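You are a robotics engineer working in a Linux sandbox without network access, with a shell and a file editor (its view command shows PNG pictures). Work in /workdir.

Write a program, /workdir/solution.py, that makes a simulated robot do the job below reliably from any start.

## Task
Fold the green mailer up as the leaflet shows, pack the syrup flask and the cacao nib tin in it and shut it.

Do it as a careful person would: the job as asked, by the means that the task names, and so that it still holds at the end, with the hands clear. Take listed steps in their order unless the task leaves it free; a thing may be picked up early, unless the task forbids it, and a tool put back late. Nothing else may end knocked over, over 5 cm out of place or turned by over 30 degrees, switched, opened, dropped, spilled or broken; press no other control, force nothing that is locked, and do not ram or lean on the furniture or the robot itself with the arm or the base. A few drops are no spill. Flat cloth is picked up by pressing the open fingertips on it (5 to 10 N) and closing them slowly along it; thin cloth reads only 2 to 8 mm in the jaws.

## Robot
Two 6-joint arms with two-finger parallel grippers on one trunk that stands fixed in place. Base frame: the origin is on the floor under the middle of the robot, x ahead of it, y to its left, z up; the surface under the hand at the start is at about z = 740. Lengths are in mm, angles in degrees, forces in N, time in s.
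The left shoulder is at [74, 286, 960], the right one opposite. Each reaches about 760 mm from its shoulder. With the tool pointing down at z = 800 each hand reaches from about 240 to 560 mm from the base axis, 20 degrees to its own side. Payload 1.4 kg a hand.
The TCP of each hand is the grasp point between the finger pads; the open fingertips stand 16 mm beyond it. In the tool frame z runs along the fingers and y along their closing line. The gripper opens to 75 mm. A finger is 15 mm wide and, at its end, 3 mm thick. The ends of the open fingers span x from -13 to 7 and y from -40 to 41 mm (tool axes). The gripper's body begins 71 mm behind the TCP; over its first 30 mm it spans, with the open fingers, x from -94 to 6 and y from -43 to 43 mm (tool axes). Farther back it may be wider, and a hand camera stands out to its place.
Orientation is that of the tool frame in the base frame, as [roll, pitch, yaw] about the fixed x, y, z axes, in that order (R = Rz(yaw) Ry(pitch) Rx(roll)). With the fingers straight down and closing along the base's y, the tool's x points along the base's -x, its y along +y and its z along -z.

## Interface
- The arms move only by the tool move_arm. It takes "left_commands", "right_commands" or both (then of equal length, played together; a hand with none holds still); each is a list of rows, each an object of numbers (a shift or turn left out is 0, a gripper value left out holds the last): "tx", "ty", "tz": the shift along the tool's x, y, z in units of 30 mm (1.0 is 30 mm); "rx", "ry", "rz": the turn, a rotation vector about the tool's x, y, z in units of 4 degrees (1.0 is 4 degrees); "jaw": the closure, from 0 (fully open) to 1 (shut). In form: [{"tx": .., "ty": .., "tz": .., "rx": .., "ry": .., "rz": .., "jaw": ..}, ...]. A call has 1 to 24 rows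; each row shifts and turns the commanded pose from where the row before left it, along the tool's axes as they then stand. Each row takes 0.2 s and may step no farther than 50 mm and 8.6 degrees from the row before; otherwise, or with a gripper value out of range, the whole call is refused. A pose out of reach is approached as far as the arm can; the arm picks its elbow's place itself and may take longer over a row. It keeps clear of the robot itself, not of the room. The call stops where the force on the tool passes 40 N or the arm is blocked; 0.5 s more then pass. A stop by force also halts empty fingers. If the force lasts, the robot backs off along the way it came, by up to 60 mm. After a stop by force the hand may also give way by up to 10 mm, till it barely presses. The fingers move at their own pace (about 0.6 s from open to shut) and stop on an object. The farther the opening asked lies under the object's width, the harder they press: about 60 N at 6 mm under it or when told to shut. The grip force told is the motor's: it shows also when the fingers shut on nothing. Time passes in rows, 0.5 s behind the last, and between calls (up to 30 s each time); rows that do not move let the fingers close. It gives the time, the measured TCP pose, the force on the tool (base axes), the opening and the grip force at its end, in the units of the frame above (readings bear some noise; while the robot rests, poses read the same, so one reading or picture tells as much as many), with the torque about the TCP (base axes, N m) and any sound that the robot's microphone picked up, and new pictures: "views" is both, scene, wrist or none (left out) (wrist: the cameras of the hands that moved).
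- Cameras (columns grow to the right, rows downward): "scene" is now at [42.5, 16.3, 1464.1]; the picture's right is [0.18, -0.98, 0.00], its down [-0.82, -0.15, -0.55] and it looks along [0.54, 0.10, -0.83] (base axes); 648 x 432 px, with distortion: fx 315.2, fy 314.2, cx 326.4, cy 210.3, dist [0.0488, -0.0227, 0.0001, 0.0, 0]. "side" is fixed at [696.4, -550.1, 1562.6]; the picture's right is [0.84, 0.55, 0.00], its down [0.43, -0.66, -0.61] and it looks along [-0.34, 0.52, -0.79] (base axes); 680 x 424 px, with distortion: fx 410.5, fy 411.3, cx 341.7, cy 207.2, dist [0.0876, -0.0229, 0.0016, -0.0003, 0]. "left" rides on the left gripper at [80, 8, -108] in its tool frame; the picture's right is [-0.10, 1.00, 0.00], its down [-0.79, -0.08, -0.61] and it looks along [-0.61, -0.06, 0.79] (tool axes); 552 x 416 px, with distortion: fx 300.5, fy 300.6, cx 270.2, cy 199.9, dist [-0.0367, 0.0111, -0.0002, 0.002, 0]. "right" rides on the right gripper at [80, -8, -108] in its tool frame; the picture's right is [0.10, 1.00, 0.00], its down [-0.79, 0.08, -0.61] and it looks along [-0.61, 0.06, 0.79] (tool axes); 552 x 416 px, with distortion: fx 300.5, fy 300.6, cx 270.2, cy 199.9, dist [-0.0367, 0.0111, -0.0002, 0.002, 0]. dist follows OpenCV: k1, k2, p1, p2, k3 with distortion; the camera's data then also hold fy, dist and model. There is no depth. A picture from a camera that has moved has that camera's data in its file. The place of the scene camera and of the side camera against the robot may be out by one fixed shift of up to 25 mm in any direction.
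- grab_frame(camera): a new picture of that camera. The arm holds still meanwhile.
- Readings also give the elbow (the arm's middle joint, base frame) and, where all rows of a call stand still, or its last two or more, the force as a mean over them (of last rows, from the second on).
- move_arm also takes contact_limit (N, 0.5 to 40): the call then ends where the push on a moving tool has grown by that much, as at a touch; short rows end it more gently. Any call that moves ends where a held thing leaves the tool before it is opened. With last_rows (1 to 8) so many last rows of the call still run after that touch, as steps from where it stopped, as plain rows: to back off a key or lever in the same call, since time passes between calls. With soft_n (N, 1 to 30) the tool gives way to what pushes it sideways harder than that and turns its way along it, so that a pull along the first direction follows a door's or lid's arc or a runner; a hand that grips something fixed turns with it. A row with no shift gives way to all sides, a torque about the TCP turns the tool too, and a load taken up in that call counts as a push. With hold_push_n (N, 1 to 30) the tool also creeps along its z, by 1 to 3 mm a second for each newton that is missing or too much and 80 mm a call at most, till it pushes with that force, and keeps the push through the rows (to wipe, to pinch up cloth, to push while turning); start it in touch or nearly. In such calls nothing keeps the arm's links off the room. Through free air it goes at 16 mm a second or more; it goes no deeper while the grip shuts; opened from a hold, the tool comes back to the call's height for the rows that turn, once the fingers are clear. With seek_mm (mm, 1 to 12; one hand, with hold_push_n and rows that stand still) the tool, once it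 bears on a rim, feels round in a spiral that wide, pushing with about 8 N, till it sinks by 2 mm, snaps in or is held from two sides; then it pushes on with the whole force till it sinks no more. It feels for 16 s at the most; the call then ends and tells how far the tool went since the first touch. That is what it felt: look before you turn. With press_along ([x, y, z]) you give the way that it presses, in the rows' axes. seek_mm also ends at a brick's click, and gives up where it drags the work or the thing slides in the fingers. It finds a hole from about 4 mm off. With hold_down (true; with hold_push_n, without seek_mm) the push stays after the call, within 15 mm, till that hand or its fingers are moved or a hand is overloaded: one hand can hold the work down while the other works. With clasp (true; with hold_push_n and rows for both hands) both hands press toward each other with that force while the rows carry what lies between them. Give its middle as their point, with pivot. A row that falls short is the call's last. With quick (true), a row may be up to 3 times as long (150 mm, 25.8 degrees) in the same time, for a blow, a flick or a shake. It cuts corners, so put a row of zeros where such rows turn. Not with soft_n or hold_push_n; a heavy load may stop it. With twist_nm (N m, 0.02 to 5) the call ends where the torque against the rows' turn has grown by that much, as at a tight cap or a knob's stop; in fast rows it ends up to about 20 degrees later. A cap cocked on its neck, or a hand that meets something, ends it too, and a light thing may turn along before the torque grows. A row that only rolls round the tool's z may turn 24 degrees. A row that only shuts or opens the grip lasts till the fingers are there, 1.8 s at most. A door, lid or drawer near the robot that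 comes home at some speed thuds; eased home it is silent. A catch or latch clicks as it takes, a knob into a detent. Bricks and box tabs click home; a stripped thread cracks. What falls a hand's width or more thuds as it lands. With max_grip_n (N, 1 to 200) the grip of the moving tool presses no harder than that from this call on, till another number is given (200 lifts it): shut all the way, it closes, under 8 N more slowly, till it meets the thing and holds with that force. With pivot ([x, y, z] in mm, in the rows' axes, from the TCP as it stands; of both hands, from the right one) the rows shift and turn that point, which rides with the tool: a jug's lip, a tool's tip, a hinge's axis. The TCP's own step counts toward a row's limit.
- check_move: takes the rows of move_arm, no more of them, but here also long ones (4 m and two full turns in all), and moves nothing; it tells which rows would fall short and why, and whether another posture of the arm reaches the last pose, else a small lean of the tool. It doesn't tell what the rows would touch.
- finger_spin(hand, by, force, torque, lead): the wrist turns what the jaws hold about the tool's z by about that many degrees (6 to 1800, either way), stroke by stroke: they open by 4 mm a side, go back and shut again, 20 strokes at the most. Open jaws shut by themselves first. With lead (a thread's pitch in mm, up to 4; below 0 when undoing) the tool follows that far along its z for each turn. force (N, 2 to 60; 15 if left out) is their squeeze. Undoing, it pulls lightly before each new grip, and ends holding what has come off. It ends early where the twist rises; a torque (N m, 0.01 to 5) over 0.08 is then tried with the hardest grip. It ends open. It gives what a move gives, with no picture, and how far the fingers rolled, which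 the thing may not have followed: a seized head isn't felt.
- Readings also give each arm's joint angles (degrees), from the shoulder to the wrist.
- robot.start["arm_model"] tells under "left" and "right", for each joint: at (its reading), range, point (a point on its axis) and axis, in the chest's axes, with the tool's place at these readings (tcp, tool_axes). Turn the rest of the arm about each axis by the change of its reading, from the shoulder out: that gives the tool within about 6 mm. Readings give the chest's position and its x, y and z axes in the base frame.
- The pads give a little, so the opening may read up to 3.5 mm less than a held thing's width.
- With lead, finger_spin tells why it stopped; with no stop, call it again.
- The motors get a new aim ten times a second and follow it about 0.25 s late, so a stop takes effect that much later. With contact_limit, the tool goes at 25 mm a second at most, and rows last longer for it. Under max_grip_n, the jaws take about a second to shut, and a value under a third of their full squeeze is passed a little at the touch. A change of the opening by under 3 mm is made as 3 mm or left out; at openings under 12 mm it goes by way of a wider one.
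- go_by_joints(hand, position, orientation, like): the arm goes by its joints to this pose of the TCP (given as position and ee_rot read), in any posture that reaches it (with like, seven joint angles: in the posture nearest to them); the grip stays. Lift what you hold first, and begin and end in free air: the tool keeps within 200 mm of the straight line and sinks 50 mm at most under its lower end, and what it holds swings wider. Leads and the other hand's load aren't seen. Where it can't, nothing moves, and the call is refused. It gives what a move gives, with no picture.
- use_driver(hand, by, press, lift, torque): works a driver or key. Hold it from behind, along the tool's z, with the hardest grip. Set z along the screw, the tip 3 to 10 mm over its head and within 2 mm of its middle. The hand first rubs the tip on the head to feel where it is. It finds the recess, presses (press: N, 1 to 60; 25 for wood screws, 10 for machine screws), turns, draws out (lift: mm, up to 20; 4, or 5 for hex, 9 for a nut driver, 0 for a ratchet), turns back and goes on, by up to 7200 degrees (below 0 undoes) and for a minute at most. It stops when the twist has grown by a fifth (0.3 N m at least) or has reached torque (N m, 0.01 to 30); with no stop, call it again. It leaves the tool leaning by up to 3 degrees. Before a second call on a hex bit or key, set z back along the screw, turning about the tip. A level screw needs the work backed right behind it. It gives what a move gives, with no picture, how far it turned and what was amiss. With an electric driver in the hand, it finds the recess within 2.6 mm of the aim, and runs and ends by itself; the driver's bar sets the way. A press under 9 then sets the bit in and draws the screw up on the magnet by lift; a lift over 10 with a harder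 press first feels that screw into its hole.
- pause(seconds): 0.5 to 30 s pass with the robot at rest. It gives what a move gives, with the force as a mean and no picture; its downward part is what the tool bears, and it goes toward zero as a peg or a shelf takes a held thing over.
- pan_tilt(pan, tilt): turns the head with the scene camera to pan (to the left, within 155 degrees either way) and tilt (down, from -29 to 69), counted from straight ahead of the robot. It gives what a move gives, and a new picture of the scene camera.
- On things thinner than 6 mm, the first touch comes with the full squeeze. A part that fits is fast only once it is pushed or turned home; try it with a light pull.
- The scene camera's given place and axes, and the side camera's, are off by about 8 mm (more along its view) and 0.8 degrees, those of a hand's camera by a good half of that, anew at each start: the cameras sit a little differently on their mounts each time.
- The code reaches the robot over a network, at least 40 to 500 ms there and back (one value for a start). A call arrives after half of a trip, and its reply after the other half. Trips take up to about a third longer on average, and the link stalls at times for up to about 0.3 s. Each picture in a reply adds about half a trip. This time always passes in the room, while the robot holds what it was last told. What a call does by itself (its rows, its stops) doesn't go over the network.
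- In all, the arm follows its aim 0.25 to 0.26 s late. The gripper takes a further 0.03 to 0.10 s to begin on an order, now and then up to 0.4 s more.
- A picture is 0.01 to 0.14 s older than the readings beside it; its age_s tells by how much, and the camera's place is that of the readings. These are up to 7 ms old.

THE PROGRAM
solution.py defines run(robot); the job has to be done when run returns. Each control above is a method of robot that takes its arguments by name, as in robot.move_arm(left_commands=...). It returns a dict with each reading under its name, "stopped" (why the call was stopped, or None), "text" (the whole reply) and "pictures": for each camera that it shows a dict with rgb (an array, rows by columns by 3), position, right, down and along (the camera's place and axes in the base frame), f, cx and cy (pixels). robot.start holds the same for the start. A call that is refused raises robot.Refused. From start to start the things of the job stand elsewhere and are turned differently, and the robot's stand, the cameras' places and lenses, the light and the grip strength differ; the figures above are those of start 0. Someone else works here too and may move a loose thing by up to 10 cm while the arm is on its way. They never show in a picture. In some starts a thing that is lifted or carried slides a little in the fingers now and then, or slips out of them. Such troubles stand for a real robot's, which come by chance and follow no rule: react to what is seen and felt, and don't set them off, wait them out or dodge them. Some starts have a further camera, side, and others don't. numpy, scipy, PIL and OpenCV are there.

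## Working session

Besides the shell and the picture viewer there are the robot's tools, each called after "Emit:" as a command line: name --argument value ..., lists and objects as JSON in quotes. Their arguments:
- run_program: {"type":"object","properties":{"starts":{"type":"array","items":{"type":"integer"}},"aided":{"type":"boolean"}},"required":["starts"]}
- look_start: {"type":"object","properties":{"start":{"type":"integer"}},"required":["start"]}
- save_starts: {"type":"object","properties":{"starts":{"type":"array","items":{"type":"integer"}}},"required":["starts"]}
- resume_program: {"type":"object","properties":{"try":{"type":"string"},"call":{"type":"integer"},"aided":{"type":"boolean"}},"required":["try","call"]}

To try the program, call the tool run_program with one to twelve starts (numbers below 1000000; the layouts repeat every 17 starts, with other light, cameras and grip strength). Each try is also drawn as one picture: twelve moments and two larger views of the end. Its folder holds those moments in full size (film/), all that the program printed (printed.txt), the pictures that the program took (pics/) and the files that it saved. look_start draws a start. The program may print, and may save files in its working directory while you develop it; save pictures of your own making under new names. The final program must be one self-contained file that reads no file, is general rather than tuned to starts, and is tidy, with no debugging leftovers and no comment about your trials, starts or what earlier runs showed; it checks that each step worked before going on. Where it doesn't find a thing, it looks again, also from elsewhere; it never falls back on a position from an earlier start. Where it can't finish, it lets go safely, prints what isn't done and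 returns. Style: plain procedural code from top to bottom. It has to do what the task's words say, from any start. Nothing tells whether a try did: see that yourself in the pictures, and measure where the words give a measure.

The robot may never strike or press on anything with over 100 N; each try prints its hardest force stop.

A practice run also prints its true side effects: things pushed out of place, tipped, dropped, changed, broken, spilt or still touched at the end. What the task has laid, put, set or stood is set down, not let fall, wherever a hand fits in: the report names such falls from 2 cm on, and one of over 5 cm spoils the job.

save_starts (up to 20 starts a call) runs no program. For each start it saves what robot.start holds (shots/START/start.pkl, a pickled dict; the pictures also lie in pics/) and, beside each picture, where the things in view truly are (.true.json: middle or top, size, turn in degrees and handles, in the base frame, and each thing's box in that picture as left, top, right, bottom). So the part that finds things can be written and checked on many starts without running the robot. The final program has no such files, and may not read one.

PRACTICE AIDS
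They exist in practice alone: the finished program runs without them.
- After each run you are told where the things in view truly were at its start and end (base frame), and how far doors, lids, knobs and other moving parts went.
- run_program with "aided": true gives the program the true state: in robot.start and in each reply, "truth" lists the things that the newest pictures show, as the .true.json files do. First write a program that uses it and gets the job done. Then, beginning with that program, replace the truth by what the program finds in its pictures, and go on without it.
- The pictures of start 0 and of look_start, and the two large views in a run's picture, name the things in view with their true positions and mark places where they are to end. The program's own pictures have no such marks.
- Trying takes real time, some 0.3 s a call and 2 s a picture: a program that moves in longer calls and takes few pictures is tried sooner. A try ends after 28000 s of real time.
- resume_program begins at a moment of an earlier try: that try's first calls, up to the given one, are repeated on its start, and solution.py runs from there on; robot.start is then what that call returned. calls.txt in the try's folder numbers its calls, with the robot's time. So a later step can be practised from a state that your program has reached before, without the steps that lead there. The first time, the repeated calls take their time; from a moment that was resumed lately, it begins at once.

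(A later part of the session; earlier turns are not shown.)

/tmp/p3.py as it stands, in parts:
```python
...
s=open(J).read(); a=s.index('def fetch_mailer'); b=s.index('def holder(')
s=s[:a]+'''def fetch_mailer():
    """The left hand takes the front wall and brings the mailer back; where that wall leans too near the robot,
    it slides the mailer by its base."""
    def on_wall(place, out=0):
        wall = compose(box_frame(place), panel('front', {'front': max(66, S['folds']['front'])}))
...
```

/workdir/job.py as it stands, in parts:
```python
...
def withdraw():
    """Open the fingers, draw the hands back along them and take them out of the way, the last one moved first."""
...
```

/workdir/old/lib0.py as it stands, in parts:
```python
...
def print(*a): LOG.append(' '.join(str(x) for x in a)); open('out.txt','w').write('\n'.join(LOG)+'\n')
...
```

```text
truly, parts that move: green mailer left inner wall turns from 90 (shut) to 0 (open) degrees: 0 at the start, 0 to 108.5 on the way, 88.4 at the end; green mailer left wall top turns from 90 (shut) to 0 (open) degrees: 0 at the start, -0.3 to 99.6 on the way, 91 at the end; green mailer right inner wall turns from 90 (shut) to 0 (open) degrees: 0 at the start, -3.8 to 107.5 on the way, 88.3 at the end; green mailer right front ear turns from 90 (shut) to 0 (open) degrees: -0 at the start, -3.4 to 167.7 on the way, 89.5 at the end; green mailer left outer wall turns from 90 (shut) to 0 (open) degrees: -0 at the start, -1.7 to 90.4 on the way, 89.6 at the end; green mailer left front ear turns from 90 (shut) to 0 (open) degrees: -0 at the start, -2 to 165.8 on the way, 89.5 at the end; green mailer right wall top turns from 90 (shut) to 0 (open) degrees: 0 at the start, -3 to 99.3 on the way, 91.1 at the end;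 green mailer left back ear turns from 90 (shut) to 0 (open) degrees: 0 at the start, -0.4 to 160.4 on the way, 89.5 at the end
The mailer is folded, packed and shut.

start 303: the program ran to its end; ended at 667 s after 368 calls; force stops 0; side effects: none; picture: runs/067_start303/film.png
truly, at the start (base frame, mm): green mailer middle [329.0, -63.0, 741.0], turned -109.0 degrees; syrup flask middle [365.0, 256.0, 751.0], turned -16.0 degrees; green mailer inside top [333.0, -65.0, 743.0], turned -109.0 degrees; cacao nib tin middle [299.0, -372.0, 750.0], turned -102.0 degrees; green mailer left front ear middle [282.0, 75.0, 741.0], turned to -0.0 degrees (shut 90.0, open 0.0); green mailer right back ear middle [376.0, -201.0, 741.0], turned to 0.0 degrees (shut 90.0, open 0.0); green mailer left outer wall middle [371.0, 58.0, 741.0], turned to -0.0 degrees (shut 90.0, open 0.0); green mailer right wall top middle [274.0, -220.0, 741.0], turned to 0.0 degrees (shut 90.0, open 0.0); green mailer left wall top middle [383.0, 93.0, 741.0], turned to 0.0 degrees (shut 90.0, open 0.0); green mailer right outer wall middle [287.0, -184.0, 741.0], turned to -0.0 degrees (shut 90.0, open 0.0); green mailer right inner wall middle [262.0, -255.0, 741.0], turned to 0.0 degrees (shut 90.0, open 0.0); green mailer left inner wall middle [396.0, 129.0, 741.0], turned to 0.0 degrees (shut 90.0, open 0.0); green mailer right lid wing middle [464.0, -224.0, 741.0], turned to 0.0 degrees (shut 90.0, open 0.0); green mailer front wall middle [243.0, -33.0, 741.0], turned to 0.0 degrees (shut 90.0, open 0.0); green mailer left back ear middle [451.0, 16.0, 741.0], turned to 0.0 degrees (shut 90.0, open 0.0); green mailer right front ear middle [206.0, -142.0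, 741.0], turned to -0.0 degrees (shut 90.0, open 0.0)
truly, at the end (base frame, mm): green mailer middle [365.0, -1.0, 741.0], turned -91.0 degrees; syrup flask middle [393.0, -9.0, 754.0], turned -91.0 degrees; green mailer inside top [369.0, -1.0, 743.0], turned -91.0 degrees; cacao nib tin middle [393.0, -8.0, 775.0], turned -91.0 degrees; green mailer right wall top middle [364.0, -91.0, 810.0], turned to 90.9 degrees (shut 90.0, open 0.0); green mailer left wall top middle [366.0, 90.0, 810.0], turned to 91.3 degrees (shut 90.0, open 0.0); green mailer right front ear middle [332.0, -90.0, 775.0], turned to 89.5 degrees (shut 90.0, open 0.0); green mailer right outer wall middle [364.0, -94.0, 776.0], turned to 89.6 degrees (shut 90.0, open 0.0); green mailer right inner wall middle [364.0, -87.0, 776.0], turned to 88.6 degrees (shut 90.0, open 0.0); green mailer left front ear middle [334.0, 90.0, 775.0], turned to 89.5 degrees (shut 90.0, open 0.0); green mailer right lid wing middle [365.0, -82.0, 783.0], turned to 92.0 degrees (shut 90.0, open 0.0); green mailer left outer wall middle [366.0, 93.0, 776.0], turned to 89.6 degrees (shut 90.0, open 0.0); green mailer right back ear middle [394.0, -91.0, 774.0], turned to 89.5 degrees (shut 90.0, open 0.0); green mailer left inner wall middle [366.0, 86.0, 776.0], turned to 88.1 degrees (shut 90.0, open 0.0); green mailer left lid wing middle [367.0, 80.0, 783.0], turned to 92.3 degrees (shut 90.0, open 0.0); green mailer left back ear middle [397.0, 89.0, 774.0], turned to 89.5 degrees (shut 90.0, open 0.0)
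truly, parts that move: green mailer left front ear turns from 90 (shut) to 0 (open) degrees: -0 at the start, -1.8 to 163.4 on the way, 89.5 at the end; green mailer right back ear turns from 90 (shut) to 0 (open) degrees: 0 at the start, -0.4 to 158.4 on the way, 89.5 at the end; green mailer left outer wall turns from 90 (shut) to 0 (open) degrees: -0 at the start, -1.6 to 90.4 on the way, 89.6 at the end; green mailer right wall top turns from 90 (shut) to 0 (open) degrees: 0 at the start, -3.5 to 96.9 on the way, 90.9 at the end; green mailer left wall top turns from 90 (shut) to 0 (open) degrees: 0 at the start, 0 to 99.5 on the way, 91.3 at the end; green mailer right outer wall turns from 90 (shut) to 0 (open) degrees: -0 at the start, -0.1 to 119.7 on the way, 89.6 at the end; green mailer right inner wall turns from 90 (shut) to 0 (open) degrees: 0 at the start, -3.3 to 110 on the way, 88.6 at the end; green mailer left inner wall turns from 90 (shut) to 0 (open) degrees: 0 at the start, 0 to 107.8 on the way, 88.1 at the end
The mailer is folded, packed and shut.

start 304: the program ran to its end; ended at 733 s after 353 calls; force stops 0; side effects: none; picture: runs/067_start304/film.png
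truly, at the start (base frame, mm): green mailer middle [365.0, 48.0, 741.0], turned -111.0 degrees; syrup flask middle [509.0, 366.0, 751.0], turned -3.0 degrees; green mailer inside top [369.0, 47.0, 743.0], turned -111.0 degrees; cacao nib tin middle [536.0, -238.0, 750.0], turned 80.0 degrees; green mailer right inner wall middle [294.0, -142.0, 741.0], turned to 0.0 degrees (shut 90.0, open 0.0); green mailer left inner wall middle [437.0, 238.0, 741.0], turned to 0.0 degrees (shut 90.0, open 0.0); green mailer right wall top middle [307.0, -107.0, 741.0], turned to 0.0 degrees (shut 90.0, open 0.0); green mailer left front ear middle [322.0, 187.0, 741.0], turned to -0.0 degrees (shut 90.0, open 0.0); green mailer left wall top middle [424.0, 203.0, 741.0], turned to 0.0 degrees (shut 90.0, open 0.0); basil capsule middle [497.0, 895.0, 751.0], turned -90.0 degrees; green mailer right outer wall middle [320.0, -72.0, 741.0], turned to -0.0 degrees (shut 90.0, open 0.0); green mailer right back ear middle [408.0, -91.0, 741.0], turned to 0.0 degrees (shut 90.0, open 0.0)
truly, at the end (base frame, mm): green mailer middle [401.0, 5.0, 741.0], turned -86.0 degrees; syrup flask middle [431.0, -10.0, 754.0], turned -86.0 degrees; green mailer inside top [405.0, 5.0, 743.0], turned -86.0 degrees; cacao nib tin middle [429.0, 4.0, 775.0], turned 94.0 degrees; green mailer left wall top middle [394.0, 95.0, 810.0], turned to 91.1 degrees (shut 90.0, open 0.0); green mailer right wall top middle [408.0, -85.0, 811.0], turned to 90.0 degrees (shut 90.0, open 0.0); green mailer right front ear middle [376.0, -88.0, 775.0], turned to 89.5 degrees (shut 90.0, open 0.0); green mailer left front ear middle [362.0, 92.0, 775.0], turned to 89.5 degrees (shut 90.0, open 0.0);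 green mailer left outer wall middle [394.0, 98.0, 776.0], turned to 89.6 degrees (shut 90.0, open 0.0); green mailer right outer wall middle [408.0, -89.0, 776.0], turned to 89.6 degrees (shut 90.0, open 0.0); green mailer left inner wall middle [394.0, 91.0, 776.0], turned to 88.3 degrees (shut 90.0, open 0.0); green mailer left lid wing middle [396.0, 85.0, 783.0], turned to 93.6 degrees (shut 90.0, open 0.0); green mailer right inner wall middle [408.0, -81.0, 777.0], turned to 89.4 degrees (shut 90.0, open 0.0); green mailer right lid wing middle [409.0, -75.0, 783.0], turned to 93.7 degrees (shut 90.0, open 0.0); green mailer left back ear middle [425.0, 97.0, 774.0], turned to 89.5 degrees (shut 90.0, open 0.0); green mailer right back ear middle [438.0, -83.0, 774.0], turned to 89.5 degrees (shut 90.0, open 0.0)
truly, parts that move: green mailer right inner wall turns from 90 (shut) to 0 (open) degrees: 0 at the start, -2.6 to 111.2 on the way, 89.4 at the end; green mailer left inner wall turns from 90 (shut) to 0 (open) degrees: 0 at the start, 0 to 109.7 on the way, 88.3 at the end; green mailer right wall top turns from 90 (shut) to 0 (open) degrees: 0 at the start, -2.9 to 92.7 on the way, 90 at the end; green mailer left front ear turns from 90 (shut) to 0 (open) degrees: -0 at the start, -1.4 to 163.9 on the way, 89.5 at the end; green mailer left wall top turns from 90 (shut) to 0 (open) degrees: 0 at the start, 0 to 99.6 on the way, 91.1 at the end; green mailer right outer wall turns from 90 (shut) to 0 (open) degrees: -0 at the start, -0 to 120.6 on the way, 89.6 at the end; green mailer right back ear turns from 90 (shut) to 0 (open) degrees: 0 at the start, 0 to 160.2 on the way, 89.5 at the end; green mailer left outer wall turns from 90 (shut) to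 0 (open) degrees: -0 at the start, -1.7 to 90.4 on the way, 89.6 at the end
The mailer is folded, packed and shut.

start 305: the program ran to its end; ended at 603 s after 339 calls; force stops 0; side effects: none; picture: runs/067_start305/film.png
truly, at the start (base frame, mm): green mailer middle [284.0, -37.0, 741.0], turned -105.0 degrees; syrup flask middle [445.0, 237.0, 751.0], turned 8.0 degrees; green mailer inside top [288.0, -38.0, 743.0], turned -105.0 degrees; cacao nib tin middle [347.0, -378.0, 750.0], turned 17.0 degrees; green mailer left front ear middle [227.0, 97.0, 741.0], turned to -0.0 degrees (shut 90.0, open 0.0); green mailer left outer wall middle [317.0, 87.0, 741.0], turned to -0.0 degrees (shut 90.0, open 0.0); green mailer left wall top middle [326.0, 123.0, 741.0], turned to 0.0 degrees (shut 90.0, open 0.0); green mailer front wall middle [196.0, -14.0, 741.0], turned to 0.0 degrees (shut 90.0, open 0.0); green mailer right outer wall middle [251.0, -161.0, 741.0], turned to -0.0 degrees (shut 90.0, open 0.0); green mailer right back ear middle [341.0, -171.0, 741.0], turned to 0.0 degrees (shut 90.0, open 0.0); green mailer left inner wall middle [336.0, 159.0, 741.0], turned to 0.0 degrees (shut 90.0, open 0.0); green mailer right wall top middle [242.0, -198.0, 741.0], turned to 0.0 degrees (shut 90.0, open 0.0); green mailer left back ear middle [400.0, 51.0, 741.0], turned to 0.0 degrees (shut 90.0, open 0.0); green mailer right inner wall middle [232.0, -234.0, 741.0], turned to 0.0 degrees (shut 90.0, open 0.0); green mailer back wall middle [372.0, -60.0, 741.0], turned to -0.0 degrees (shut 90.0, open 0.0); green mailer right front ear middle [168.0, -126.0, 741.0], turned to -0.0 degrees (shut 90.0, open 0.0)
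truly, at the end (base frame, mm): green mailer middle [377.0, -5.0, 741.0], turned -92.0 degrees; syrup flask middle [405.0, -15.0, 754.0], turned -92.0 degrees; green mailer inside top [381.0, -5.0, 743.0], turned -92.0 degrees; cacao nib tin middle [405.0, -9.0, 775.0], turned 88.0 degrees; green mailer right wall top middle [373.0, -95.0, 810.0], turned to 90.9 degrees (shut 90.0, open 0.0); green mailer left wall top middle [380.0, 85.0, 810.0], turned to 91.2 degrees (shut 90.0, open 0.0); green mailer right front ear middle [342.0, -94.0, 775.0], turned to 89.5 degrees (shut 90.0, open 0.0); green mailer left front ear middle [348.0, 87.0, 775.0], turned to 89.5 degrees (shut 90.0, open 0.0); green mailer right outer wall middle [373.0, -98.0, 776.0], turned to 89.6 degrees (shut 90.0, open 0.0); green mailer left outer wall middle [380.0, 89.0, 776.0], turned to 89.6 degrees (shut 90.0, open 0.0); green mailer right inner wall middle [373.0, -91.0, 776.0], turned to 88.5 degrees (shut 90.0, open 0.0); green mailer right lid wing middle [375.0, -86.0, 783.0], turned to 92.4 degrees (shut 90.0, open 0.0); green mailer left inner wall middle [380.0, 82.0, 776.0], turned to 88.2 degrees (shut 90.0, open 0.0); green mailer left lid wing middle [381.0, 76.0, 783.0], turned to 91.9 degrees (shut 90.0, open 0.0); green mailer right back ear middle [404.0, -96.0, 774.0], turned to 89.5 degrees (shut 90.0, open 0.0); green mailer left back ear middle [411.0, 84.0, 774.0], turned to 89.5 degrees (shut 90.0, open 0.0)
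truly, parts that move: green mailer left front ear turns from 90 (shut) to 0 (open) degrees: -0 at the start, -1.9 to 165.8 on the way, 89.5 at the end; green mailer left outer wall turns from 90 (shut) to 0 (open) degrees: -0 at the start, -1.6 to 90.4 on the way, 89.6 at the end; green mailer left wall top turns from 90 (shut) to 0 (open) degrees: 0 at the start, 0 to 99.4 on the way, 91.2 at the end; green mailer front wall turns from 90 (shut) to 0 (open) degrees: 0 at the start, -8.8 to 137.5 on the way, 89.3 at the end; green mailer right outer wall turns from 90 (shut) to 0 (open) degrees: -0 at the start, -0.1 to 121.8 on the way, 89.6 at the end; green mailer right back ear turns from 90 (shut) to 0 (open) degrees: 0 at the start, -1 to 164.1 on the way, 89.5 at the end; green mailer left inner wall turns from 90 (shut) to 0 (open) degrees: 0 at the start, 0 to 109.1 on the way, 88.2 at the end; green mailer right wall top turns from 90 (shut) to 0 (open) degrees: 0 at the start, -4.6 to 96.4 on the way, 90.9 at the end
The mailer is folded, packed and shut.

start 306: the program ran to its end; ended at 877 s after 515 calls; force stops 0; side effects: none; picture: runs/067_start306/film.png
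truly, at the start (base frame, mm): green mailer middle [317.0, -108.0, 741.0], turned -82.0 degrees; syrup flask middle [333.0, 226.0, 751.0], turned 20.0 degrees; green mailer inside top [321.0, -107.0, 743.0], turned -82.0 degrees; cacao nib tin middle [545.0, -312.0, 750.0], turned -115.0 degrees; green mailer left wall top middle [293.0, 56.0, 741.0], turned to 0.0 degrees (shut 90.0, open 0.0); green mailer left outer wall middle [299.0, 19.0, 741.0], turned to -0.0 degrees (shut 90.0, open 0.0); green mailer left inner wall middle [288.0, 93.0, 741.0], turned to 0.0 degrees (shut 90.0, open 0.0); green mailer left front ear middle [212.0, -7.0, 741.0], turned to -0.0 degrees (shut 90.0, open 0.0); green mailer left back ear middle [389.0, 19.0, 741.0], turned to 0.0 degrees (shut 90.0, open 0.0); green mailer front wall middle [228.0, -121.0, 741.0], turned to 0.0 degrees (shut 90.0, open 0.0); green mailer back wall middle [408.0, -95.0, 741.0], turned to -0.0 degrees (shut 90.0, open 0.0); green mailer right outer wall middle [336.0, -235.0, 741.0], turned to -0.0 degrees (shut 90.0, open 0.0); green mailer right wall top middle [342.0, -272.0, 741.0], turned to 0.0 degrees (shut 90.0, open 0.0); green mailer right front ear middle [246.0, -235.0, 741.0], turned to -0.0 degrees (shut 90.0, open 0.0); green mailer right inner wall middle [347.0, -309.0, 741.0], turned to 0.0 degrees (shut 90.0, open 0.0); green mailer left lid wing middle [480.0, 25.0, 741.0], turned to 0.0 degrees (shut 90.0, open 0.0)
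truly, at the end (base frame, mm): green mailer middle [390.0, -9.0, 741.0], turned -91.0 degrees; syrup flask middle [418.0, -21.0, 754.0], turned -91.0 degrees; green mailer inside top [394.0, -9.0, 743.0], turned -91.0 degrees; cacao nib tin middle [418.0, -15.0, 775.0], turned -91.0 degrees; green mailer right wall top middle [388.0, -99.0, 810.0], turned to 90.7 degrees (shut 90.0, open 0.0); green mailer left wall top middle [392.0, 81.0, 810.0], turned to 90.8 degrees (shut 90.0, open 0.0); green mailer right front ear middle [356.0, -99.0, 775.0], turned to 89.5 degrees (shut 90.0, open 0.0); green mailer left front ear middle [360.0, 81.0, 775.0], turned to 89.5 degrees (shut 90.0, open 0.0); green mailer right outer wall middle [388.0, -103.0, 776.0], turned to 89.6 degrees (shut 90.0, open 0.0); green mailer left outer wall middle [392.0, 84.0, 776.0], turned to 89.6 degrees (shut 90.0, open 0.0); green mailer right inner wall middle [388.0, -96.0, 776.0], turned to 88.7 degrees (shut 90.0, open 0.0); green mailer right lid wing middle [390.0, -90.0, 783.0], turned to 92.3 degrees (shut 90.0, open 0.0); green mailer left inner wall middle [392.0, 77.0, 776.0], turned to 88.6 degrees (shut 90.0, open 0.0); green mailer left lid wing middle [393.0, 72.0, 783.0], turned to 92.4 degrees (shut 90.0, open 0.0); green mailer right back ear middle [419.0, -100.0, 774.0], turned to 89.5 degrees (shut 90.0, open 0.0); green mailer left back ear middle [423.0, 80.0, 774.0], turned to 89.5 degrees (shut 90.0, open 0.0)
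truly, parts that move: green mailer left wall top turns from 90 (shut) to 0 (open) degrees: 0 at the start, 0 to 99.6 on the way, 90.8 at the end; green mailer left outer wall turns from 90 (shut) to 0 (open) degrees: -0 at the start, -2.3 to 90.4 on the way, 89.6 at the end; green mailer left inner wall turns from 90 (shut) to 0 (open) degrees: 0 at the start, 0 to 108.1 on the way, 88.6 at the end; green mailer left front ear turns from 90 (shut) to 0 (open) degrees: -0 at the start, -1.9 to 169 on the way, 89.5 at the end; green mailer left back ear turns from 90 (shut) to 0 (open) degrees: 0 at the start, -0.2 to 164.7 on the way, 89.5 at the end; green mailer front wall turns from 90 (shut) to 0 (open) degrees: 0 at the start, -7.2 to 137.5 on the way, 89.3 at the end; green mailer back wall turns from 90 (shut) to 0 (open) degrees: -0 at the start, -0 to 136.9 on the way, 91.1 at the end; green mailer right outer wall turns from 90 (shut) to 0 (open) degrees: -0 at the start, -0 to 120.9 on the way, 89.6 at the end
The mailer is folded, packed and shut.

start 307: the program ran to its end; ended at 645 s after 339 calls; force stops 0; side effects: none; picture: runs/067_start307/film.png
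truly, at the start (base frame, mm): green mailer middle [377.0, 31.0, 741.0], turned -87.0 degrees; syrup flask middle [363.0, 335.0, 751.0], turned 62.0 degrees; green mailer inside top [381.0, 32.0, 743.0], turned -87.0 degrees; cacao nib tin middle [369.0, -333.0, 750.0], turned 86.0 degrees; green mailer left front ear middle [281.0, 141.0, 741.0], turned to -0.0 degrees (shut 90.0, open 0.0); green mailer right front ear middle [294.0, -89.0, 741.0], turned to -0.0 degrees (shut 90.0, open 0.0); green mailer left outer wall middle [370.0, 159.0, 741.0], turned to -0.0 degrees (shut 90.0, open 0.0); green mailer right wall top middle [386.0, -134.0, 741.0], turned to 0.0 degrees (shut 90.0, open 0.0); green mailer right outer wall middle [384.0, -96.0, 741.0], turned to -0.0 degrees (shut 90.0, open 0.0); green mailer right inner wall middle [388.0, -171.0, 741.0], turned to 0.0 degrees (shut 90.0, open 0.0); green mailer left wall top middle [368.0, 197.0, 741.0], turned to 0.0 degrees (shut 90.0, open 0.0); green mailer front wall middle [287.0, 26.0, 741.0], turned to 0.0 degrees (shut 90.0, open 0.0); green mailer left inner wall middle [366.0, 234.0, 741.0], turned to 0.0 degrees (shut 90.0, open 0.0); green mailer left back ear middle [460.0, 151.0, 741.0], turned to 0.0 degrees (shut 90.0, open 0.0); green mailer right back ear middle [473.0, -79.0, 741.0], turned to 0.0 degrees (shut 90.0, open 0.0); green mailer back wall middle [468.0, 36.0, 741.0], turned to -0.0 degrees (shut 90.0, open 0.0)
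truly, at the end (base frame, mm): green mailer middle [388.0, 3.0, 741.0], turned -90.0 degrees; syrup flask middle [417.0, -4.0, 754.0], turned -90.0 degrees; green mailer inside top [392.0, 3.0, 743.0], turned -90.0 degrees; cacao nib tin middle [416.0, 5.0, 775.0], turned 90.0 degrees; green mailer left wall top middle [388.0, 94.0, 810.0], turned to 91.7 degrees (shut 90.0, open 0.0); green mailer right wall top middle [388.0, -87.0, 810.0], turned to 91.3 degrees (shut 90.0, open 0.0); green mailer left front ear middle [356.0, 94.0, 775.0], turned to 89.5 degrees (shut 90.0, open 0.0); green mailer right front ear middle [356.0, -87.0, 775.0], turned to 89.5 degrees (shut 90.0, open 0.0); green mailer left outer wall middle [388.0, 97.0, 776.0], turned to 89.6 degrees (shut 90.0, open 0.0); green mailer right outer wall middle [388.0, -90.0, 776.0], turned to 89.6 degrees (shut 90.0, open 0.0); green mailer left inner wall middle [388.0, 90.0, 776.0], turned to 87.7 degrees (shut 90.0, open 0.0); green mailer left lid wing middle [390.0, 84.0, 783.0], turned to 93.1 degrees (shut 90.0, open 0.0); green mailer right inner wall middle [388.0, -83.0, 776.0], turned to 88.1 degrees (shut 90.0, open 0.0); green mailer right lid wing middle [390.0, -77.0, 783.0], turned to 93.0 degrees (shut 90.0, open 0.0); green mailer left back ear middle [419.0, 94.0, 774.0], turned to 89.5 degrees (shut 90.0, open 0.0); green mailer right back ear middle [419.0, -87.0, 774.0], turned to 89.5 degrees (shut 90.0, open 0.0)
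truly, parts that move: green mailer left front ear turns from 90 (shut) to 0 (open) degrees: -0 at the start, -1.8 to 166.7 on the way, 89.5 at the end; green mailer right front ear turns from 90 (shut) to 0 (open) degrees: -0 at the start, -3 to 166.7 on the way, 89.5 at the end; green mailer left outer wall turns from 90 (shut) to 0 (open) degrees: -0 at the start, -1.7 to 90.4 on the way, 89.6 at the end; green mailer right wall top turns from 90 (shut) to 0 (open) degrees: 0 at the start, -2.2 to 99.3 on the way, 91.3 at the end; green mailer right outer wall turns from 90 (shut) to 0 (open) degrees: -0 at the start, -0 to 120.5 on the way, 89.6 at the end; green mailer right inner wall turns from 90 (shut) to 0 (open) degrees: 0 at the start, -2.6 to 110.3 on the way, 88.1 at the end; green mailer left wall top turns from 90 (shut) to 0 (open) degrees: 0 at the start, 0 to 99.6 on the way, 91.7 at the end; green mailer front wall turns from 90 (shut) to 0 (open) degrees: 0 at the start, -9.1 to 137.4 on the way, 89.3 at the end
The mailer is folded, packed and shut.

start 308: the program ran to its end; ended at 645 s after 350 calls; force stops 0; side effects: none; picture: runs/067_start308/film.png
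truly, at the start (base frame, mm): green mailer middle [287.0, 2.0, 741.0], turned -89.0 degrees; syrup flask middle [522.0, 306.0, 751.0], turned 67.0 degrees; green mailer inside top [291.0, 2.0, 743.0], turned -89.0 degrees; cacao nib tin middle [456.0, -232.0, 750.0], turned -27.0 degrees; basil capsule middle [397.0, 845.0, 751.0], turned -90.0 degrees; green mailer right inner wall middle [291.0, -201.0, 741.0], turned to 0.0 degrees (shut 90.0, open 0.0); green mailer left inner wall middle [283.0, 205.0, 741.0], turned to 0.0 degrees (shut 90.0, open 0.0); green mailer right wall top middle [290.0, -164.0, 741.0], turned to 0.0 degrees (shut 90.0, open 0.0); green mailer left wall top middle [284.0, 168.0, 741.0], turned to 0.0 degrees (shut 90.0, open 0.0); green mailer right outer wall middle [290.0, -126.0, 741.0], turned to -0.0 degrees (shut 90.0, open 0.0)
truly, at the end (base frame, mm): green mailer middle [379.0, -4.0, 741.0], turned -90.0 degrees; syrup flask middle [407.0, -13.0, 754.0], turned -90.0 degrees; green mailer inside top [383.0, -4.0, 743.0], turned -90.0 degrees; cacao nib tin middle [407.0, -3.0, 775.0], turned 90.0 degrees; green mailer left wall top middle [380.0, 86.0, 810.0], turned to 91.1 degrees (shut 90.0, open 0.0); green mailer right wall top middle [378.0, -94.0, 810.0], turned to 90.8 degrees (shut 90.0, open 0.0); green mailer left front ear middle [348.0, 86.0, 775.0], turned to 89.5 degrees (shut 90.0, open 0.0); green mailer right front ear middle [347.0, -94.0, 775.0], turned to 89.5 degrees (shut 90.0, open 0.0); green mailer left outer wall middle [380.0, 89.0, 776.0], turned to 89.6 degrees (shut 90.0, open 0.0); green mailer right outer wall middle [378.0, -98.0, 776.0], turned to 89.6 degrees (shut 90.0, open 0.0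); green mailer left inner wall middle [380.0, 82.0, 776.0], turned to 88.3 degrees (shut 90.0, open 0.0); green mailer right inner wall middle [378.0, -90.0, 776.0], turned to 88.6 degrees (shut 90.0, open 0.0); green mailer left lid wing middle [381.0, 77.0, 783.0], turned to 92.7 degrees (shut 90.0, open 0.0); green mailer right lid wing middle [380.0, -85.0, 783.0], turned to 92.4 degrees (shut 90.0, open 0.0); green mailer left back ear middle [410.0, 86.0, 774.0], turned to 89.5 degrees (shut 90.0, open 0.0); green mailer right back ear middle [409.0, -94.0, 774.0], turned to 89.5 degrees (shut 90.0, open 0.0)
truly, parts that move: green mailer right inner wall turns from 90 (shut) to 0 (open) degrees: 0 at the start, -3.7 to 110.1 on the way, 88.6 at the end; green mailer left inner wall turns from 90 (shut) to 0 (open) degrees: 0 at the start, 0 to 109.6 on the way, 88.3 at the end; green mailer right wall top turns from 90 (shut) to 0 (open) degrees: 0 at the start, -4.1 to 99.3 on the way, 90.8 at the end; green mailer left wall top turns from 90 (shut) to 0 (open) degrees: 0 at the start, 0 to 99.5 on the way, 91.1 at the end; green mailer right outer wall turns from 90 (shut) to 0 (open) degrees: -0 at the start, -0.1 to 120.4 on the way, 89.6 at the end; green mailer left outer wall turns from 90 (shut) to 0 (open) degrees: -0 at the start, -1.8 to 90.4 on the way, 89.6 at the end; green mailer left back ear turns from 90 (shut) to 0 (open) degrees: 0 at the start, -0.2 to 163.5 on the way, 89.5 at the end; green mailer left lid wing turns from 90 (shut) to 0 (open) degrees: 0 at the start, -0.6 to 172 on the way, 92.7 at the end
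The mailer is folded, packed and shut.

start 309: the program ran to its end; ended at 600 s after 327 calls; force stops 0; side effects: none; picture: runs/067_start309/film.png
truly, at the start (base frame, mm): green mailer middle [391.0, 128.0, 741.0], turned -64.0 degrees; syrup flask middle [420.0, 501.0, 751.0], turned 136.0 degrees; green mailer inside top [395.0, 129.0, 743.0], turned -64.0 degrees; cacao nib tin middle [582.0, -126.0, 750.0], turned 146.0 degrees; green mailer left inner wall middle [303.0, 311.0, 741.0], turned to 0.0 degrees (shut 90.0, open 0.0); green mailer left wall top middle [319.0, 277.0, 741.0], turned to 0.0 degrees (shut 90.0, open 0.0); green mailer left outer wall middle [336.0, 243.0, 741.0], turned to -0.0 degrees (shut 90.0, open 0.0); green mailer left front ear middle [261.0, 192.0, 741.0], turned to -0.0 degrees (shut 90.0, open 0.0); green mailer left back ear middle [422.0, 270.0, 741.0], turned to 0.0 degrees (shut 90.0, open 0.0); green mailer right inner wall middle [480.0, -55.0, 741.0], turned to 0.0 degrees (shut 90.0, open 0.0); green mailer right front ear middle [361.0, -15.0, 741.0], turned to -0.0 degrees (shut 90.0, open 0.0)
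truly, at the end (base frame, mm): green mailer middle [392.0, 2.0, 741.0], turned -90.0 degrees; syrup flask middle [420.0, 14.0, 754.0], turned 90.0 degrees; green mailer inside top [396.0, 2.0, 743.0], turned -90.0 degrees; cacao nib tin middle [420.0, 4.0, 775.0], turned -90.0 degrees; green mailer left wall top middle [391.0, 92.0, 810.0], turned to 90.8 degrees (shut 90.0, open 0.0); green mailer right wall top middle [392.0, -88.0, 810.0], turned to 91.0 degrees (shut 90.0, open 0.0); green mailer left front ear middle [359.0, 92.0, 775.0], turned to 89.5 degrees (shut 90.0, open 0.0); green mailer right front ear middle [361.0, -89.0, 775.0], turned to 89.5 degrees (shut 90.0, open 0.0); green mailer left outer wall middle [391.0, 95.0, 776.0], turned to 89.6 degrees (shut 90.0, open 0.0); green mailer right outer wall middle [392.0, -92.0, 776.0], turned to 89.6 degrees (shut 90.0, open 0.0); green mailer left inner wall middle [391.0, 88.0, 776.0], turned to 88.6 degrees (shut 90.0, open 0.0); green mailer left lid wing middle [393.0, 83.0, 783.0], turned to 92.3 degrees (shut 90.0, open 0.0); green mailer right inner wall middle [392.0, -85.0, 776.0], turned to 88.4 degrees (shut 90.0, open 0.0); green mailer right lid wing middle [394.0, -79.0, 783.0], turned to 93.0 degrees (shut 90.0, open 0.0); green mailer left back ear middle [422.0, 92.0, 774.0], turned to 89.5 degrees (shut 90.0, open 0.0); green mailer right back ear middle [423.0, -88.0, 774.0], turned to 89.5 degrees (shut 90.0, open 0.0)
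truly, parts that move: green mailer left inner wall turns from 90 (shut) to 0 (open) degrees: 0 at the start, 0 to 108.1 on the way, 88.6 at the end; green mailer left wall top turns from 90 (shut) to 0 (open) degrees: 0 at the start, 0 to 99.5 on the way, 90.8 at the end; green mailer left outer wall turns from 90 (shut) to 0 (open) degrees: -0 at the start, -1.6 to 90.4 on the way, 89.6 at the end; green mailer left front ear turns from 90 (shut) to 0 (open) degrees: -0 at the start, -1.7 to 163 on the way, 89.5 at the end; green mailer left back ear turns from 90 (shut) to 0 (open) degrees: 0 at the start, -0.4 to 154.4 on the way, 89.5 at the end; green mailer right inner wall turns from 90 (shut) to 0 (open) degrees: 0 at the start, -4.3 to 108.2 on the way, 88.4 at the end; green mailer right front ear turns from 90 (shut) to 0 (open) degrees: -0 at the start, -2.1 to 169.3 on the way, 89.5 at the end; green mailer left lid wing turns from 90 (shut) to 0 (open) degrees: 0 at the start, -1 to 172 on the way, 92.3 at the end
The mailer is folded, packed and shut.

start 310: the program ran to its end; ended at 687 s after 363 calls; force stops 0; side effects: none; picture: runs/067_start310/film.png
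truly, at the start (base frame, mm): green mailer middle [297.0, 15.0, 741.0], turned -111.0 degrees; syrup flask middle [303.0, 419.0, 751.0], turned -60.0 degrees; green mailer inside top [301.0, 14.0, 743.0], turned -111.0 degrees; cacao nib tin middle [442.0, -244.0, 750.0], turned 65.0 degrees; green mailer right back ear middle [341.0, -124.0, 741.0], turned to 0.0 degrees (shut 90.0, open 0.0); green mailer right outer wall middle [252.0, -105.0, 741.0], turned to -0.0 degrees (shut 90.0, open 0.0); green mailer back wall middle [382.0, -17.0, 741.0], turned to -0.0 degrees (shut 90.0, open 0.0); green mailer right wall top middle [239.0, -140.0, 741.0], turned to 0.0 degrees (shut 90.0, open 0.0); green mailer right lid wing middle [428.0, -149.0, 741.0], turned to 0.0 degrees (shut 90.0, open 0.0); green mailer lid middle [466.0, -48.0, 741.0], turned to -0.0 degrees (shut 90.0, open 0.0); green mailer right inner wall middle [226.0, -175.0, 741.0], turned to 0.0 degrees (shut 90.0, open 0.0); green mailer right front ear middle [173.0, -61.0, 741.0], turned to -0.0 degrees (shut 90.0, open 0.0); green mailer front wall middle [212.0, 47.0, 741.0], turned to 0.0 degrees (shut 90.0, open 0.0); green mailer left back ear middle [421.0, 91.0, 741.0], turned to 0.0 degrees (shut 90.0, open 0.0); green mailer left outer wall middle [342.0, 135.0, 741.0], turned to -0.0 degrees (shut 90.0, open 0.0); green mailer left lid wing middle [504.0, 52.0, 741.0], turned to 0.0 degrees (shut 90.0, open 0.0)
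truly, at the end (base frame, mm): green mailer middle [395.0, -11.0, 741.0], turned -90.0 degrees; syrup flask middle [424.0, -21.0, 754.0], turned -90.0 degrees; green mailer inside top [399.0, -10.0, 743.0], turned -90.0 degrees; cacao nib tin middle [423.0, -14.0, 775.0], turned 90.0 degrees; green mailer right wall top middle [396.0, -101.0, 810.0], turned to 90.9 degrees (shut 90.0, open 0.0); green mailer left wall top middle [395.0, 80.0, 810.0], turned to 91.3 degrees (shut 90.0, open 0.0); green mailer right front ear middle [364.0, -101.0, 775.0], turned to 89.5 degrees (shut 90.0, open 0.0); green mailer right outer wall middle [396.0, -104.0, 776.0], turned to 89.6 degrees (shut 90.0, open 0.0); green mailer left front ear middle [363.0, 79.0, 775.0], turned to 89.5 degrees (shut 90.0, open 0.0); green mailer right inner wall middle [396.0, -97.0, 776.0], turned to 88.5 degrees (shut 90.0, open 0.0); green mailer right lid wing middle [397.0, -91.0, 783.0], turned to 92.7 degrees (shut 90.0, open 0.0); green mailer left outer wall middle [395.0, 83.0, 776.0], turned to 89.6 degrees (shut 90.0, open 0.0); green mailer left inner wall middle [395.0, 76.0, 776.0], turned to 88.1 degrees (shut 90.0, open 0.0); green mailer left lid wing middle [396.0, 70.0, 783.0], turned to 92.5 degrees (shut 90.0, open 0.0); green mailer right back ear middle [426.0, -100.0, 774.0], turned to 89.5 degrees (shut 90.0, open 0.0); green mailer left back ear middle [425.0, 80.0, 774.0], turned to 89.5 degrees (shut 90.0, open 0.0)
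truly, parts that move: green mailer right back ear turns from 90 (shut) to 0 (open) degrees: 0 at the start, -4.1 to 159.9 on the way, 89.5 at the end; green mailer right outer wall turns from 90 (shut) to 0 (open) degrees: -0 at the start, -0 to 120.4 on the way, 89.6 at the end; green mailer back wall turns from 90 (shut) to 0 (open) degrees: -0 at the start, -0 to 136.9 on the way, 91.1 at the end; green mailer right wall top turns from 90 (shut) to 0 (open) degrees: 0 at the start, -2.4 to 99.5 on the way, 90.9 at the end; green mailer right lid wing turns from 90 (shut) to 0 (open) degrees: 0 at the start, -1.9 to 172 on the way, 92.7 at the end; green mailer lid turns from 90 (shut) to 0 (open) degrees: -0 at the start, -2.9 to 91.3 on the way, 91.3 at the end; green mailer right inner wall turns from 90 (shut) to 0 (open) degrees: 0 at the start, -2.7 to 109.1 on the way, 88.5 at the end; green mailer right front ear turns from 90 (shut) to 0 (open) degrees: -0 at the start, -3.6 to 163.1 on the way, 89.5 at the end
The mailer is folded, packed and shut.

start 311: the program ran to its end; ended at 740 s after 369 calls; force stops 1, the hardest at 40 N; side effects: none; picture: runs/067_start311/film.png
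truly, at the start (base frame, mm): green mailer middle [353.0, 101.0, 741.0], turned -117.0 degrees; syrup flask middle [548.0, 334.0, 751.0], turned 128.0 degrees; green mailer inside top [356.0, 99.0, 743.0], turned -117.0 degrees; cacao nib tin middle [501.0, -212.0, 750.0], turned -6.0 degrees; green mailer left front ear middle [325.0, 244.0, 741.0], turned to -0.0 degrees (shut 90.0, open 0.0); green mailer left inner wall middle [445.0, 282.0, 741.0], turned to 0.0 degrees (shut 90.0, open 0.0); green mailer left wall top middle [428.0, 249.0, 741.0], turned to 0.0 degrees (shut 90.0, open 0.0); green mailer left outer wall middle [411.0, 215.0, 741.0], turned to -0.0 degrees (shut 90.0, open 0.0); green mailer front wall middle [272.0, 142.0, 741.0], turned to 0.0 degrees (shut 90.0, open 0.0); green mailer right inner wall middle [260.0, -80.0, 741.0], turned to 0.0 degrees (shut 90.0, open 0.0); green mailer right lid wing middle [464.0, -77.0, 741.0], turned to 0.0 degrees (shut 90.0, open 0.0)
truly, at the end (base frame, mm): green mailer middle [379.0, -1.0, 741.0], turned -89.0 degrees; syrup flask middle [408.0, 10.0, 754.0], turned 91.0 degrees; green mailer inside top [383.0, -1.0, 743.0], turned -89.0 degrees; cacao nib tin middle [407.0, 1.0, 775.0], turned 91.0 degrees; green mailer right wall top middle [381.0, -91.0, 810.0], turned to 90.8 degrees (shut 90.0, open 0.0); green mailer left wall top middle [377.0, 89.0, 810.0], turned to 91.4 degrees (shut 90.0, open 0.0); green mailer right front ear middle [349.0, -92.0, 775.0], turned to 89.5 degrees (shut 90.0, open 0.0); green mailer left front ear middle [346.0, 89.0, 775.0], turned to 89.5 degrees (shut 90.0, open 0.0); green mailer right outer wall middle [381.0, -95.0, 776.0], turned to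 89.6 degrees (shut 90.0, open 0.0); green mailer left outer wall middle [377.0, 93.0, 776.0], turned to 89.6 degrees (shut 90.0, open 0.0); green mailer right inner wall middle [381.0, -87.0, 776.0], turned to 88.7 degrees (shut 90.0, open 0.0); green mailer left inner wall middle [378.0, 85.0, 776.0], turned to 88.1 degrees (shut 90.0, open 0.0); green mailer right lid wing middle [382.0, -82.0, 783.0], turned to 92.7 degrees (shut 90.0, open 0.0); green mailer left lid wing middle [379.0, 80.0, 783.0], turned to 93.0 degrees (shut 90.0, open 0.0); green mailer right back ear middle [412.0, -91.0, 774.0], turned to 89.5 degrees (shut 90.0, open 0.0); green mailer left back ear middle [408.0, 90.0, 774.0], turned to 89.5 degrees (shut 90.0, open 0.0)
truly, parts that move: green mailer left front ear turns from 90 (shut) to 0 (open) degrees: -0 at the start, -1.3 to 165.8 on the way, 89.5 at the end; green mailer left inner wall turns from 90 (shut) to 0 (open) degrees: 0 at the start, 0 to 109.7 on the way, 88.1 at the end; green mailer left wall top turns from 90 (shut) to 0 (open) degrees: 0 at the start, 0 to 99.4 on the way, 91.4 at the end; green mailer left outer wall turns from 90 (shut) to 0 (open) degrees: -0 at the start, -1.8 to 90.4 on the way, 89.6 at the end; green mailer front wall turns from 90 (shut) to 0 (open) degrees: 0 at the start, -9.4 to 136.7 on the way, 89.3 at the end; green mailer right inner wall turns from 90 (shut) to 0 (open) degrees: 0 at the start, -3.7 to 111.3 on the way, 88.7 at the end; green mailer right lid wing turns from 90 (shut) to 0 (open) degrees: 0 at the start, -0.4 to 172 on the way, 92.7 at the end; green mailer left back ear turns from 90 (shut) to 0 (open) degrees: 0 at the start, -0.2 to 162.9 on the way, 89.5 at the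 end
The mailer is folded, packed and shut.
```

```bash
cd /workdir; ls runs/067_start300 runs/067_start300/film; ls runs/067_start300/pics | tail -8; md5sum solution.py; for d in runs/067_start3*; do echo $d $(grep -ciE "stopped|left the tool|thud" $d/calls.txt); done; head -5 runs/067_start311/calls.txt | cut -c1-200
```

```text
runs/067_start300:
calls.txt
film
film.png
pics
printed.txt
solution.py

runs/067_start300/film:
00_0s.png
01_64s.png
02_119s.png
03_179s.png
04_282s.png
05_363s.png
06_421s.png
07_516s.png
08_566s.png
09_605s.png
10_646s.png
11_687s.png
361_scene.json
361_scene.png
362_scene.json
362_scene.png
379_scene.json
379_scene.png
381_left.json
381_left.png
7deb9593b64f85f2d478e97a6b697db8  solution.py
runs/067_start300 0
runs/067_start301 0
runs/067_start302 0
runs/067_start303 0
runs/067_start304 0
runs/067_start305 0
runs/067_start306 0
runs/067_start307 0
runs/067_start308 0
runs/067_start309 0
runs/067_start310 0
runs/067_start311 0
1 1.5 s move_arm
2 2.5 s go_by_joints
3 3.5 s go_by_joints
4 4.9 s pan_tilt
5 9.7 s move_arm
```

View /workdir/runs/067_start311/film.png

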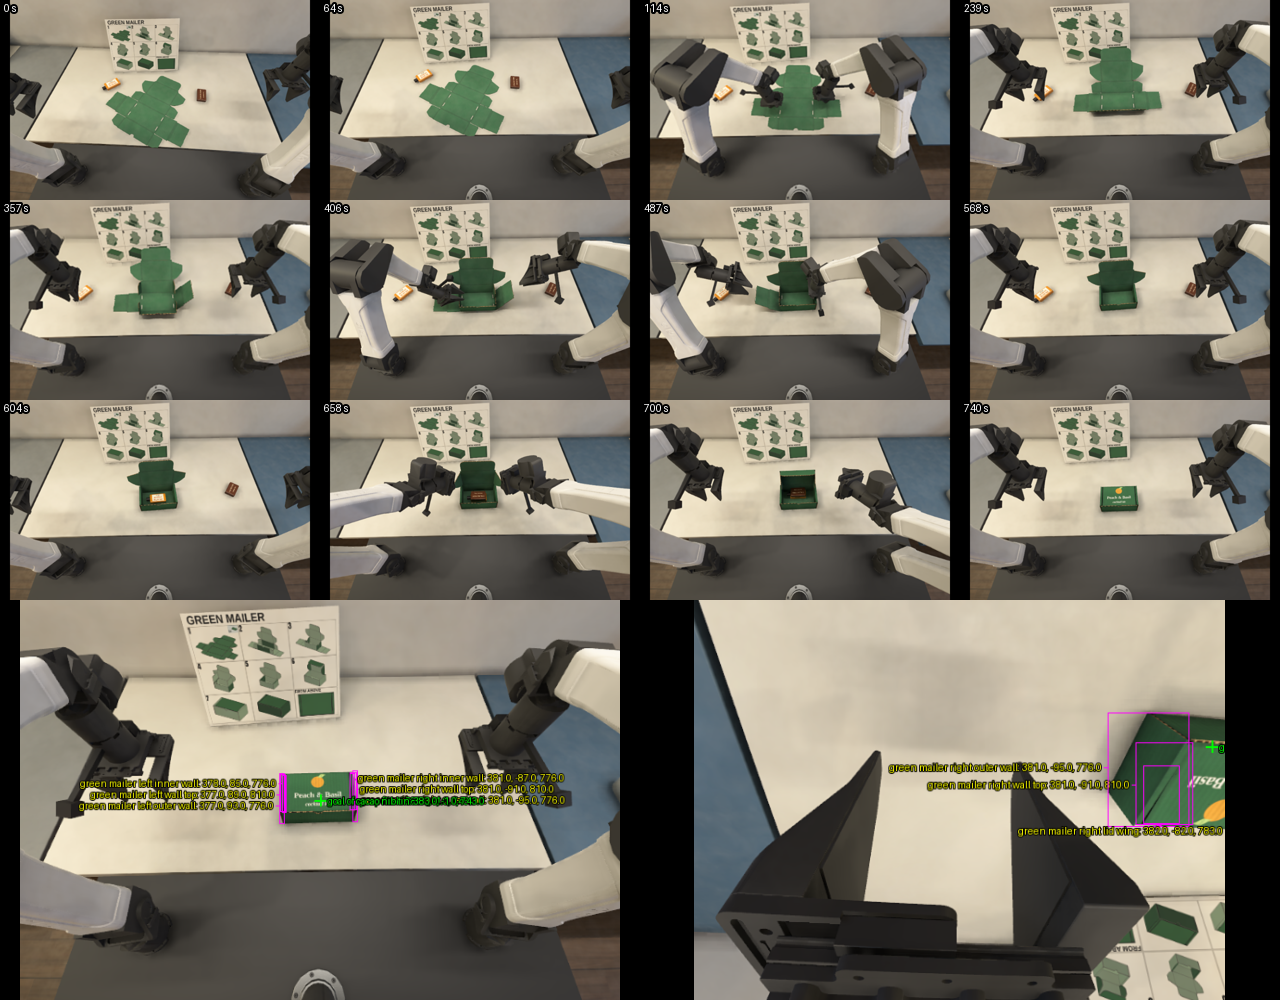

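```bash
cd /workdir && cat > /tmp/ends.py <<'E'
import glob,sys,cv2,numpy as np
tiles=[]
for d in sorted(glob.glob('/workdir/runs/%s_start*'%sys.argv[1])):
    l=cv2.imread(sorted(glob.glob(d+'/pics/*_left.png'))[-1]); s=cv2.imread(sorted(glob.glob(d+'/pics/*_scene.png'))[-1])
    a=cv2.resize(l[0:300,110:450],(272,240)); b=cv2.resize(s[150:270,256:396],(280,240),interpolation=cv2.INTER_CUBIC)
    t=np.hstack([a,b]); cv2.putText(t,d[-3:],(4,18),0,.6,(0,0,255),2); tiles.append(t)
while len(tiles)%3: tiles.append(tiles[0]*0)
cv2.imwrite('/workdir/v/ends_%s.png'%sys.argv[1],np.vstack([np.hstack(tiles[k:k+3]) for k in range(0,len(tiles),3)]))
E
python3 /tmp/ends.py 067; grep -v "move_arm$\|grab_frame$\|go_by_joints$\|pan_tilt$" runs/067_start3*/calls.txt | head
```

```text
(no output)
```

View /workdir/v/ends_067.png

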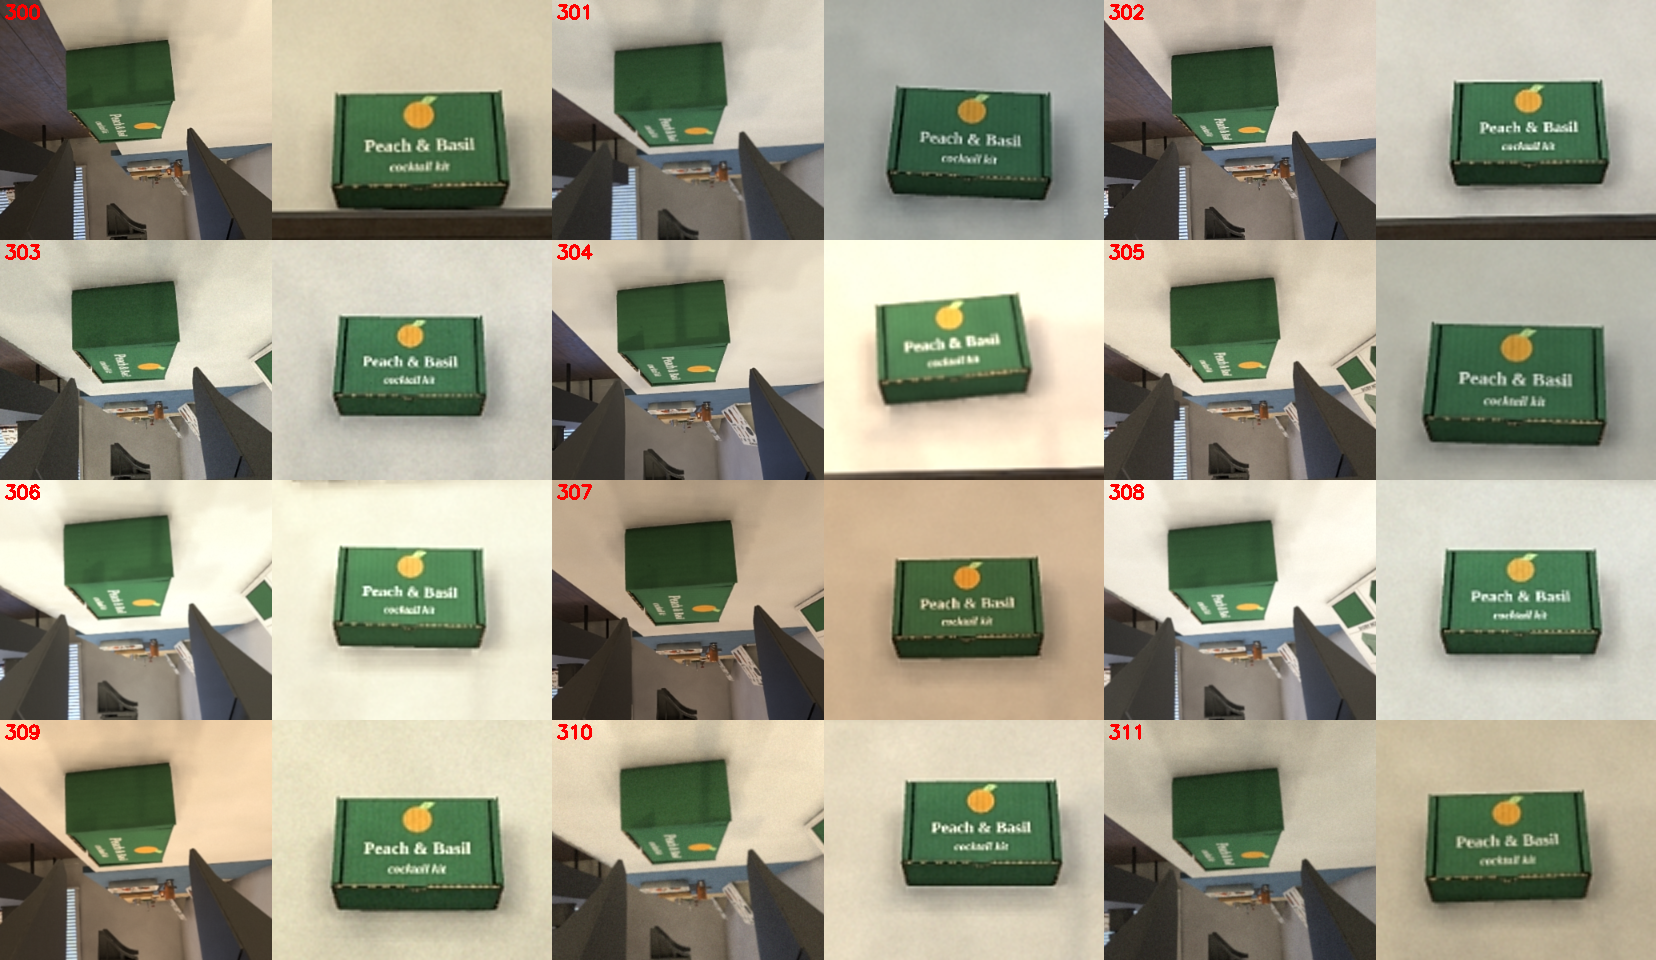

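```bash
cd /workdir && cat > /tmp/retries.py <<'E'
import glob,sys,re
# withdraw() leaves at least three go_by_joints calls close together; list the times and the head picture just after
for d in sorted(glob.glob('/workdir/runs/%s_start*'%sys.argv[1])):
    C=[l.split() for l in open(d+'/calls.txt')]; names=[c[3] for c in C]; out=[]; k=0
    while k<len(C):
        j=k
        while j<len(C) and names[j]=='go_by_joints': j+=1
        if j-k>=3: out.append('%s@%.0f'%(C[k][0],float(C[k][1])))
        k=max(j,k+1)
    print(d[-3:],len(C),C[-1][1],out)
E
python3 /tmp/retries.py 066; python3 /tmp/retries.py 067
```

```text
102 441 750.3 ['191@353', '212@382', '252@440']
177 364 717.7 ['192@393']
186 337 597.1 []
205 335 666.0 []
206 379 732.1 ['207@405']
207 324 626.0 []
208 320 686.5 []
209 413 700.0 ['217@386', '334@571']
210 344 635.4 []
212 404 707.0 ['190@352', '231@414']
213 329 660.4 []
214 342 669.2 []
300 346 686.5 []
301 371 671.9 []
302 382 842.3 ['92@203']
303 368 666.8 []
304 353 732.5 ['184@400']
305 339 603.0 []
306 515 876.8 ['197@364', '215@391', '230@413', '263@463', '299@521', '332@573']
307 339 645.3 []
308 350 644.5 []
309 327 599.5 []
310 363 687.0 ['183@363']
311 369 740.3 ['275@565']
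```

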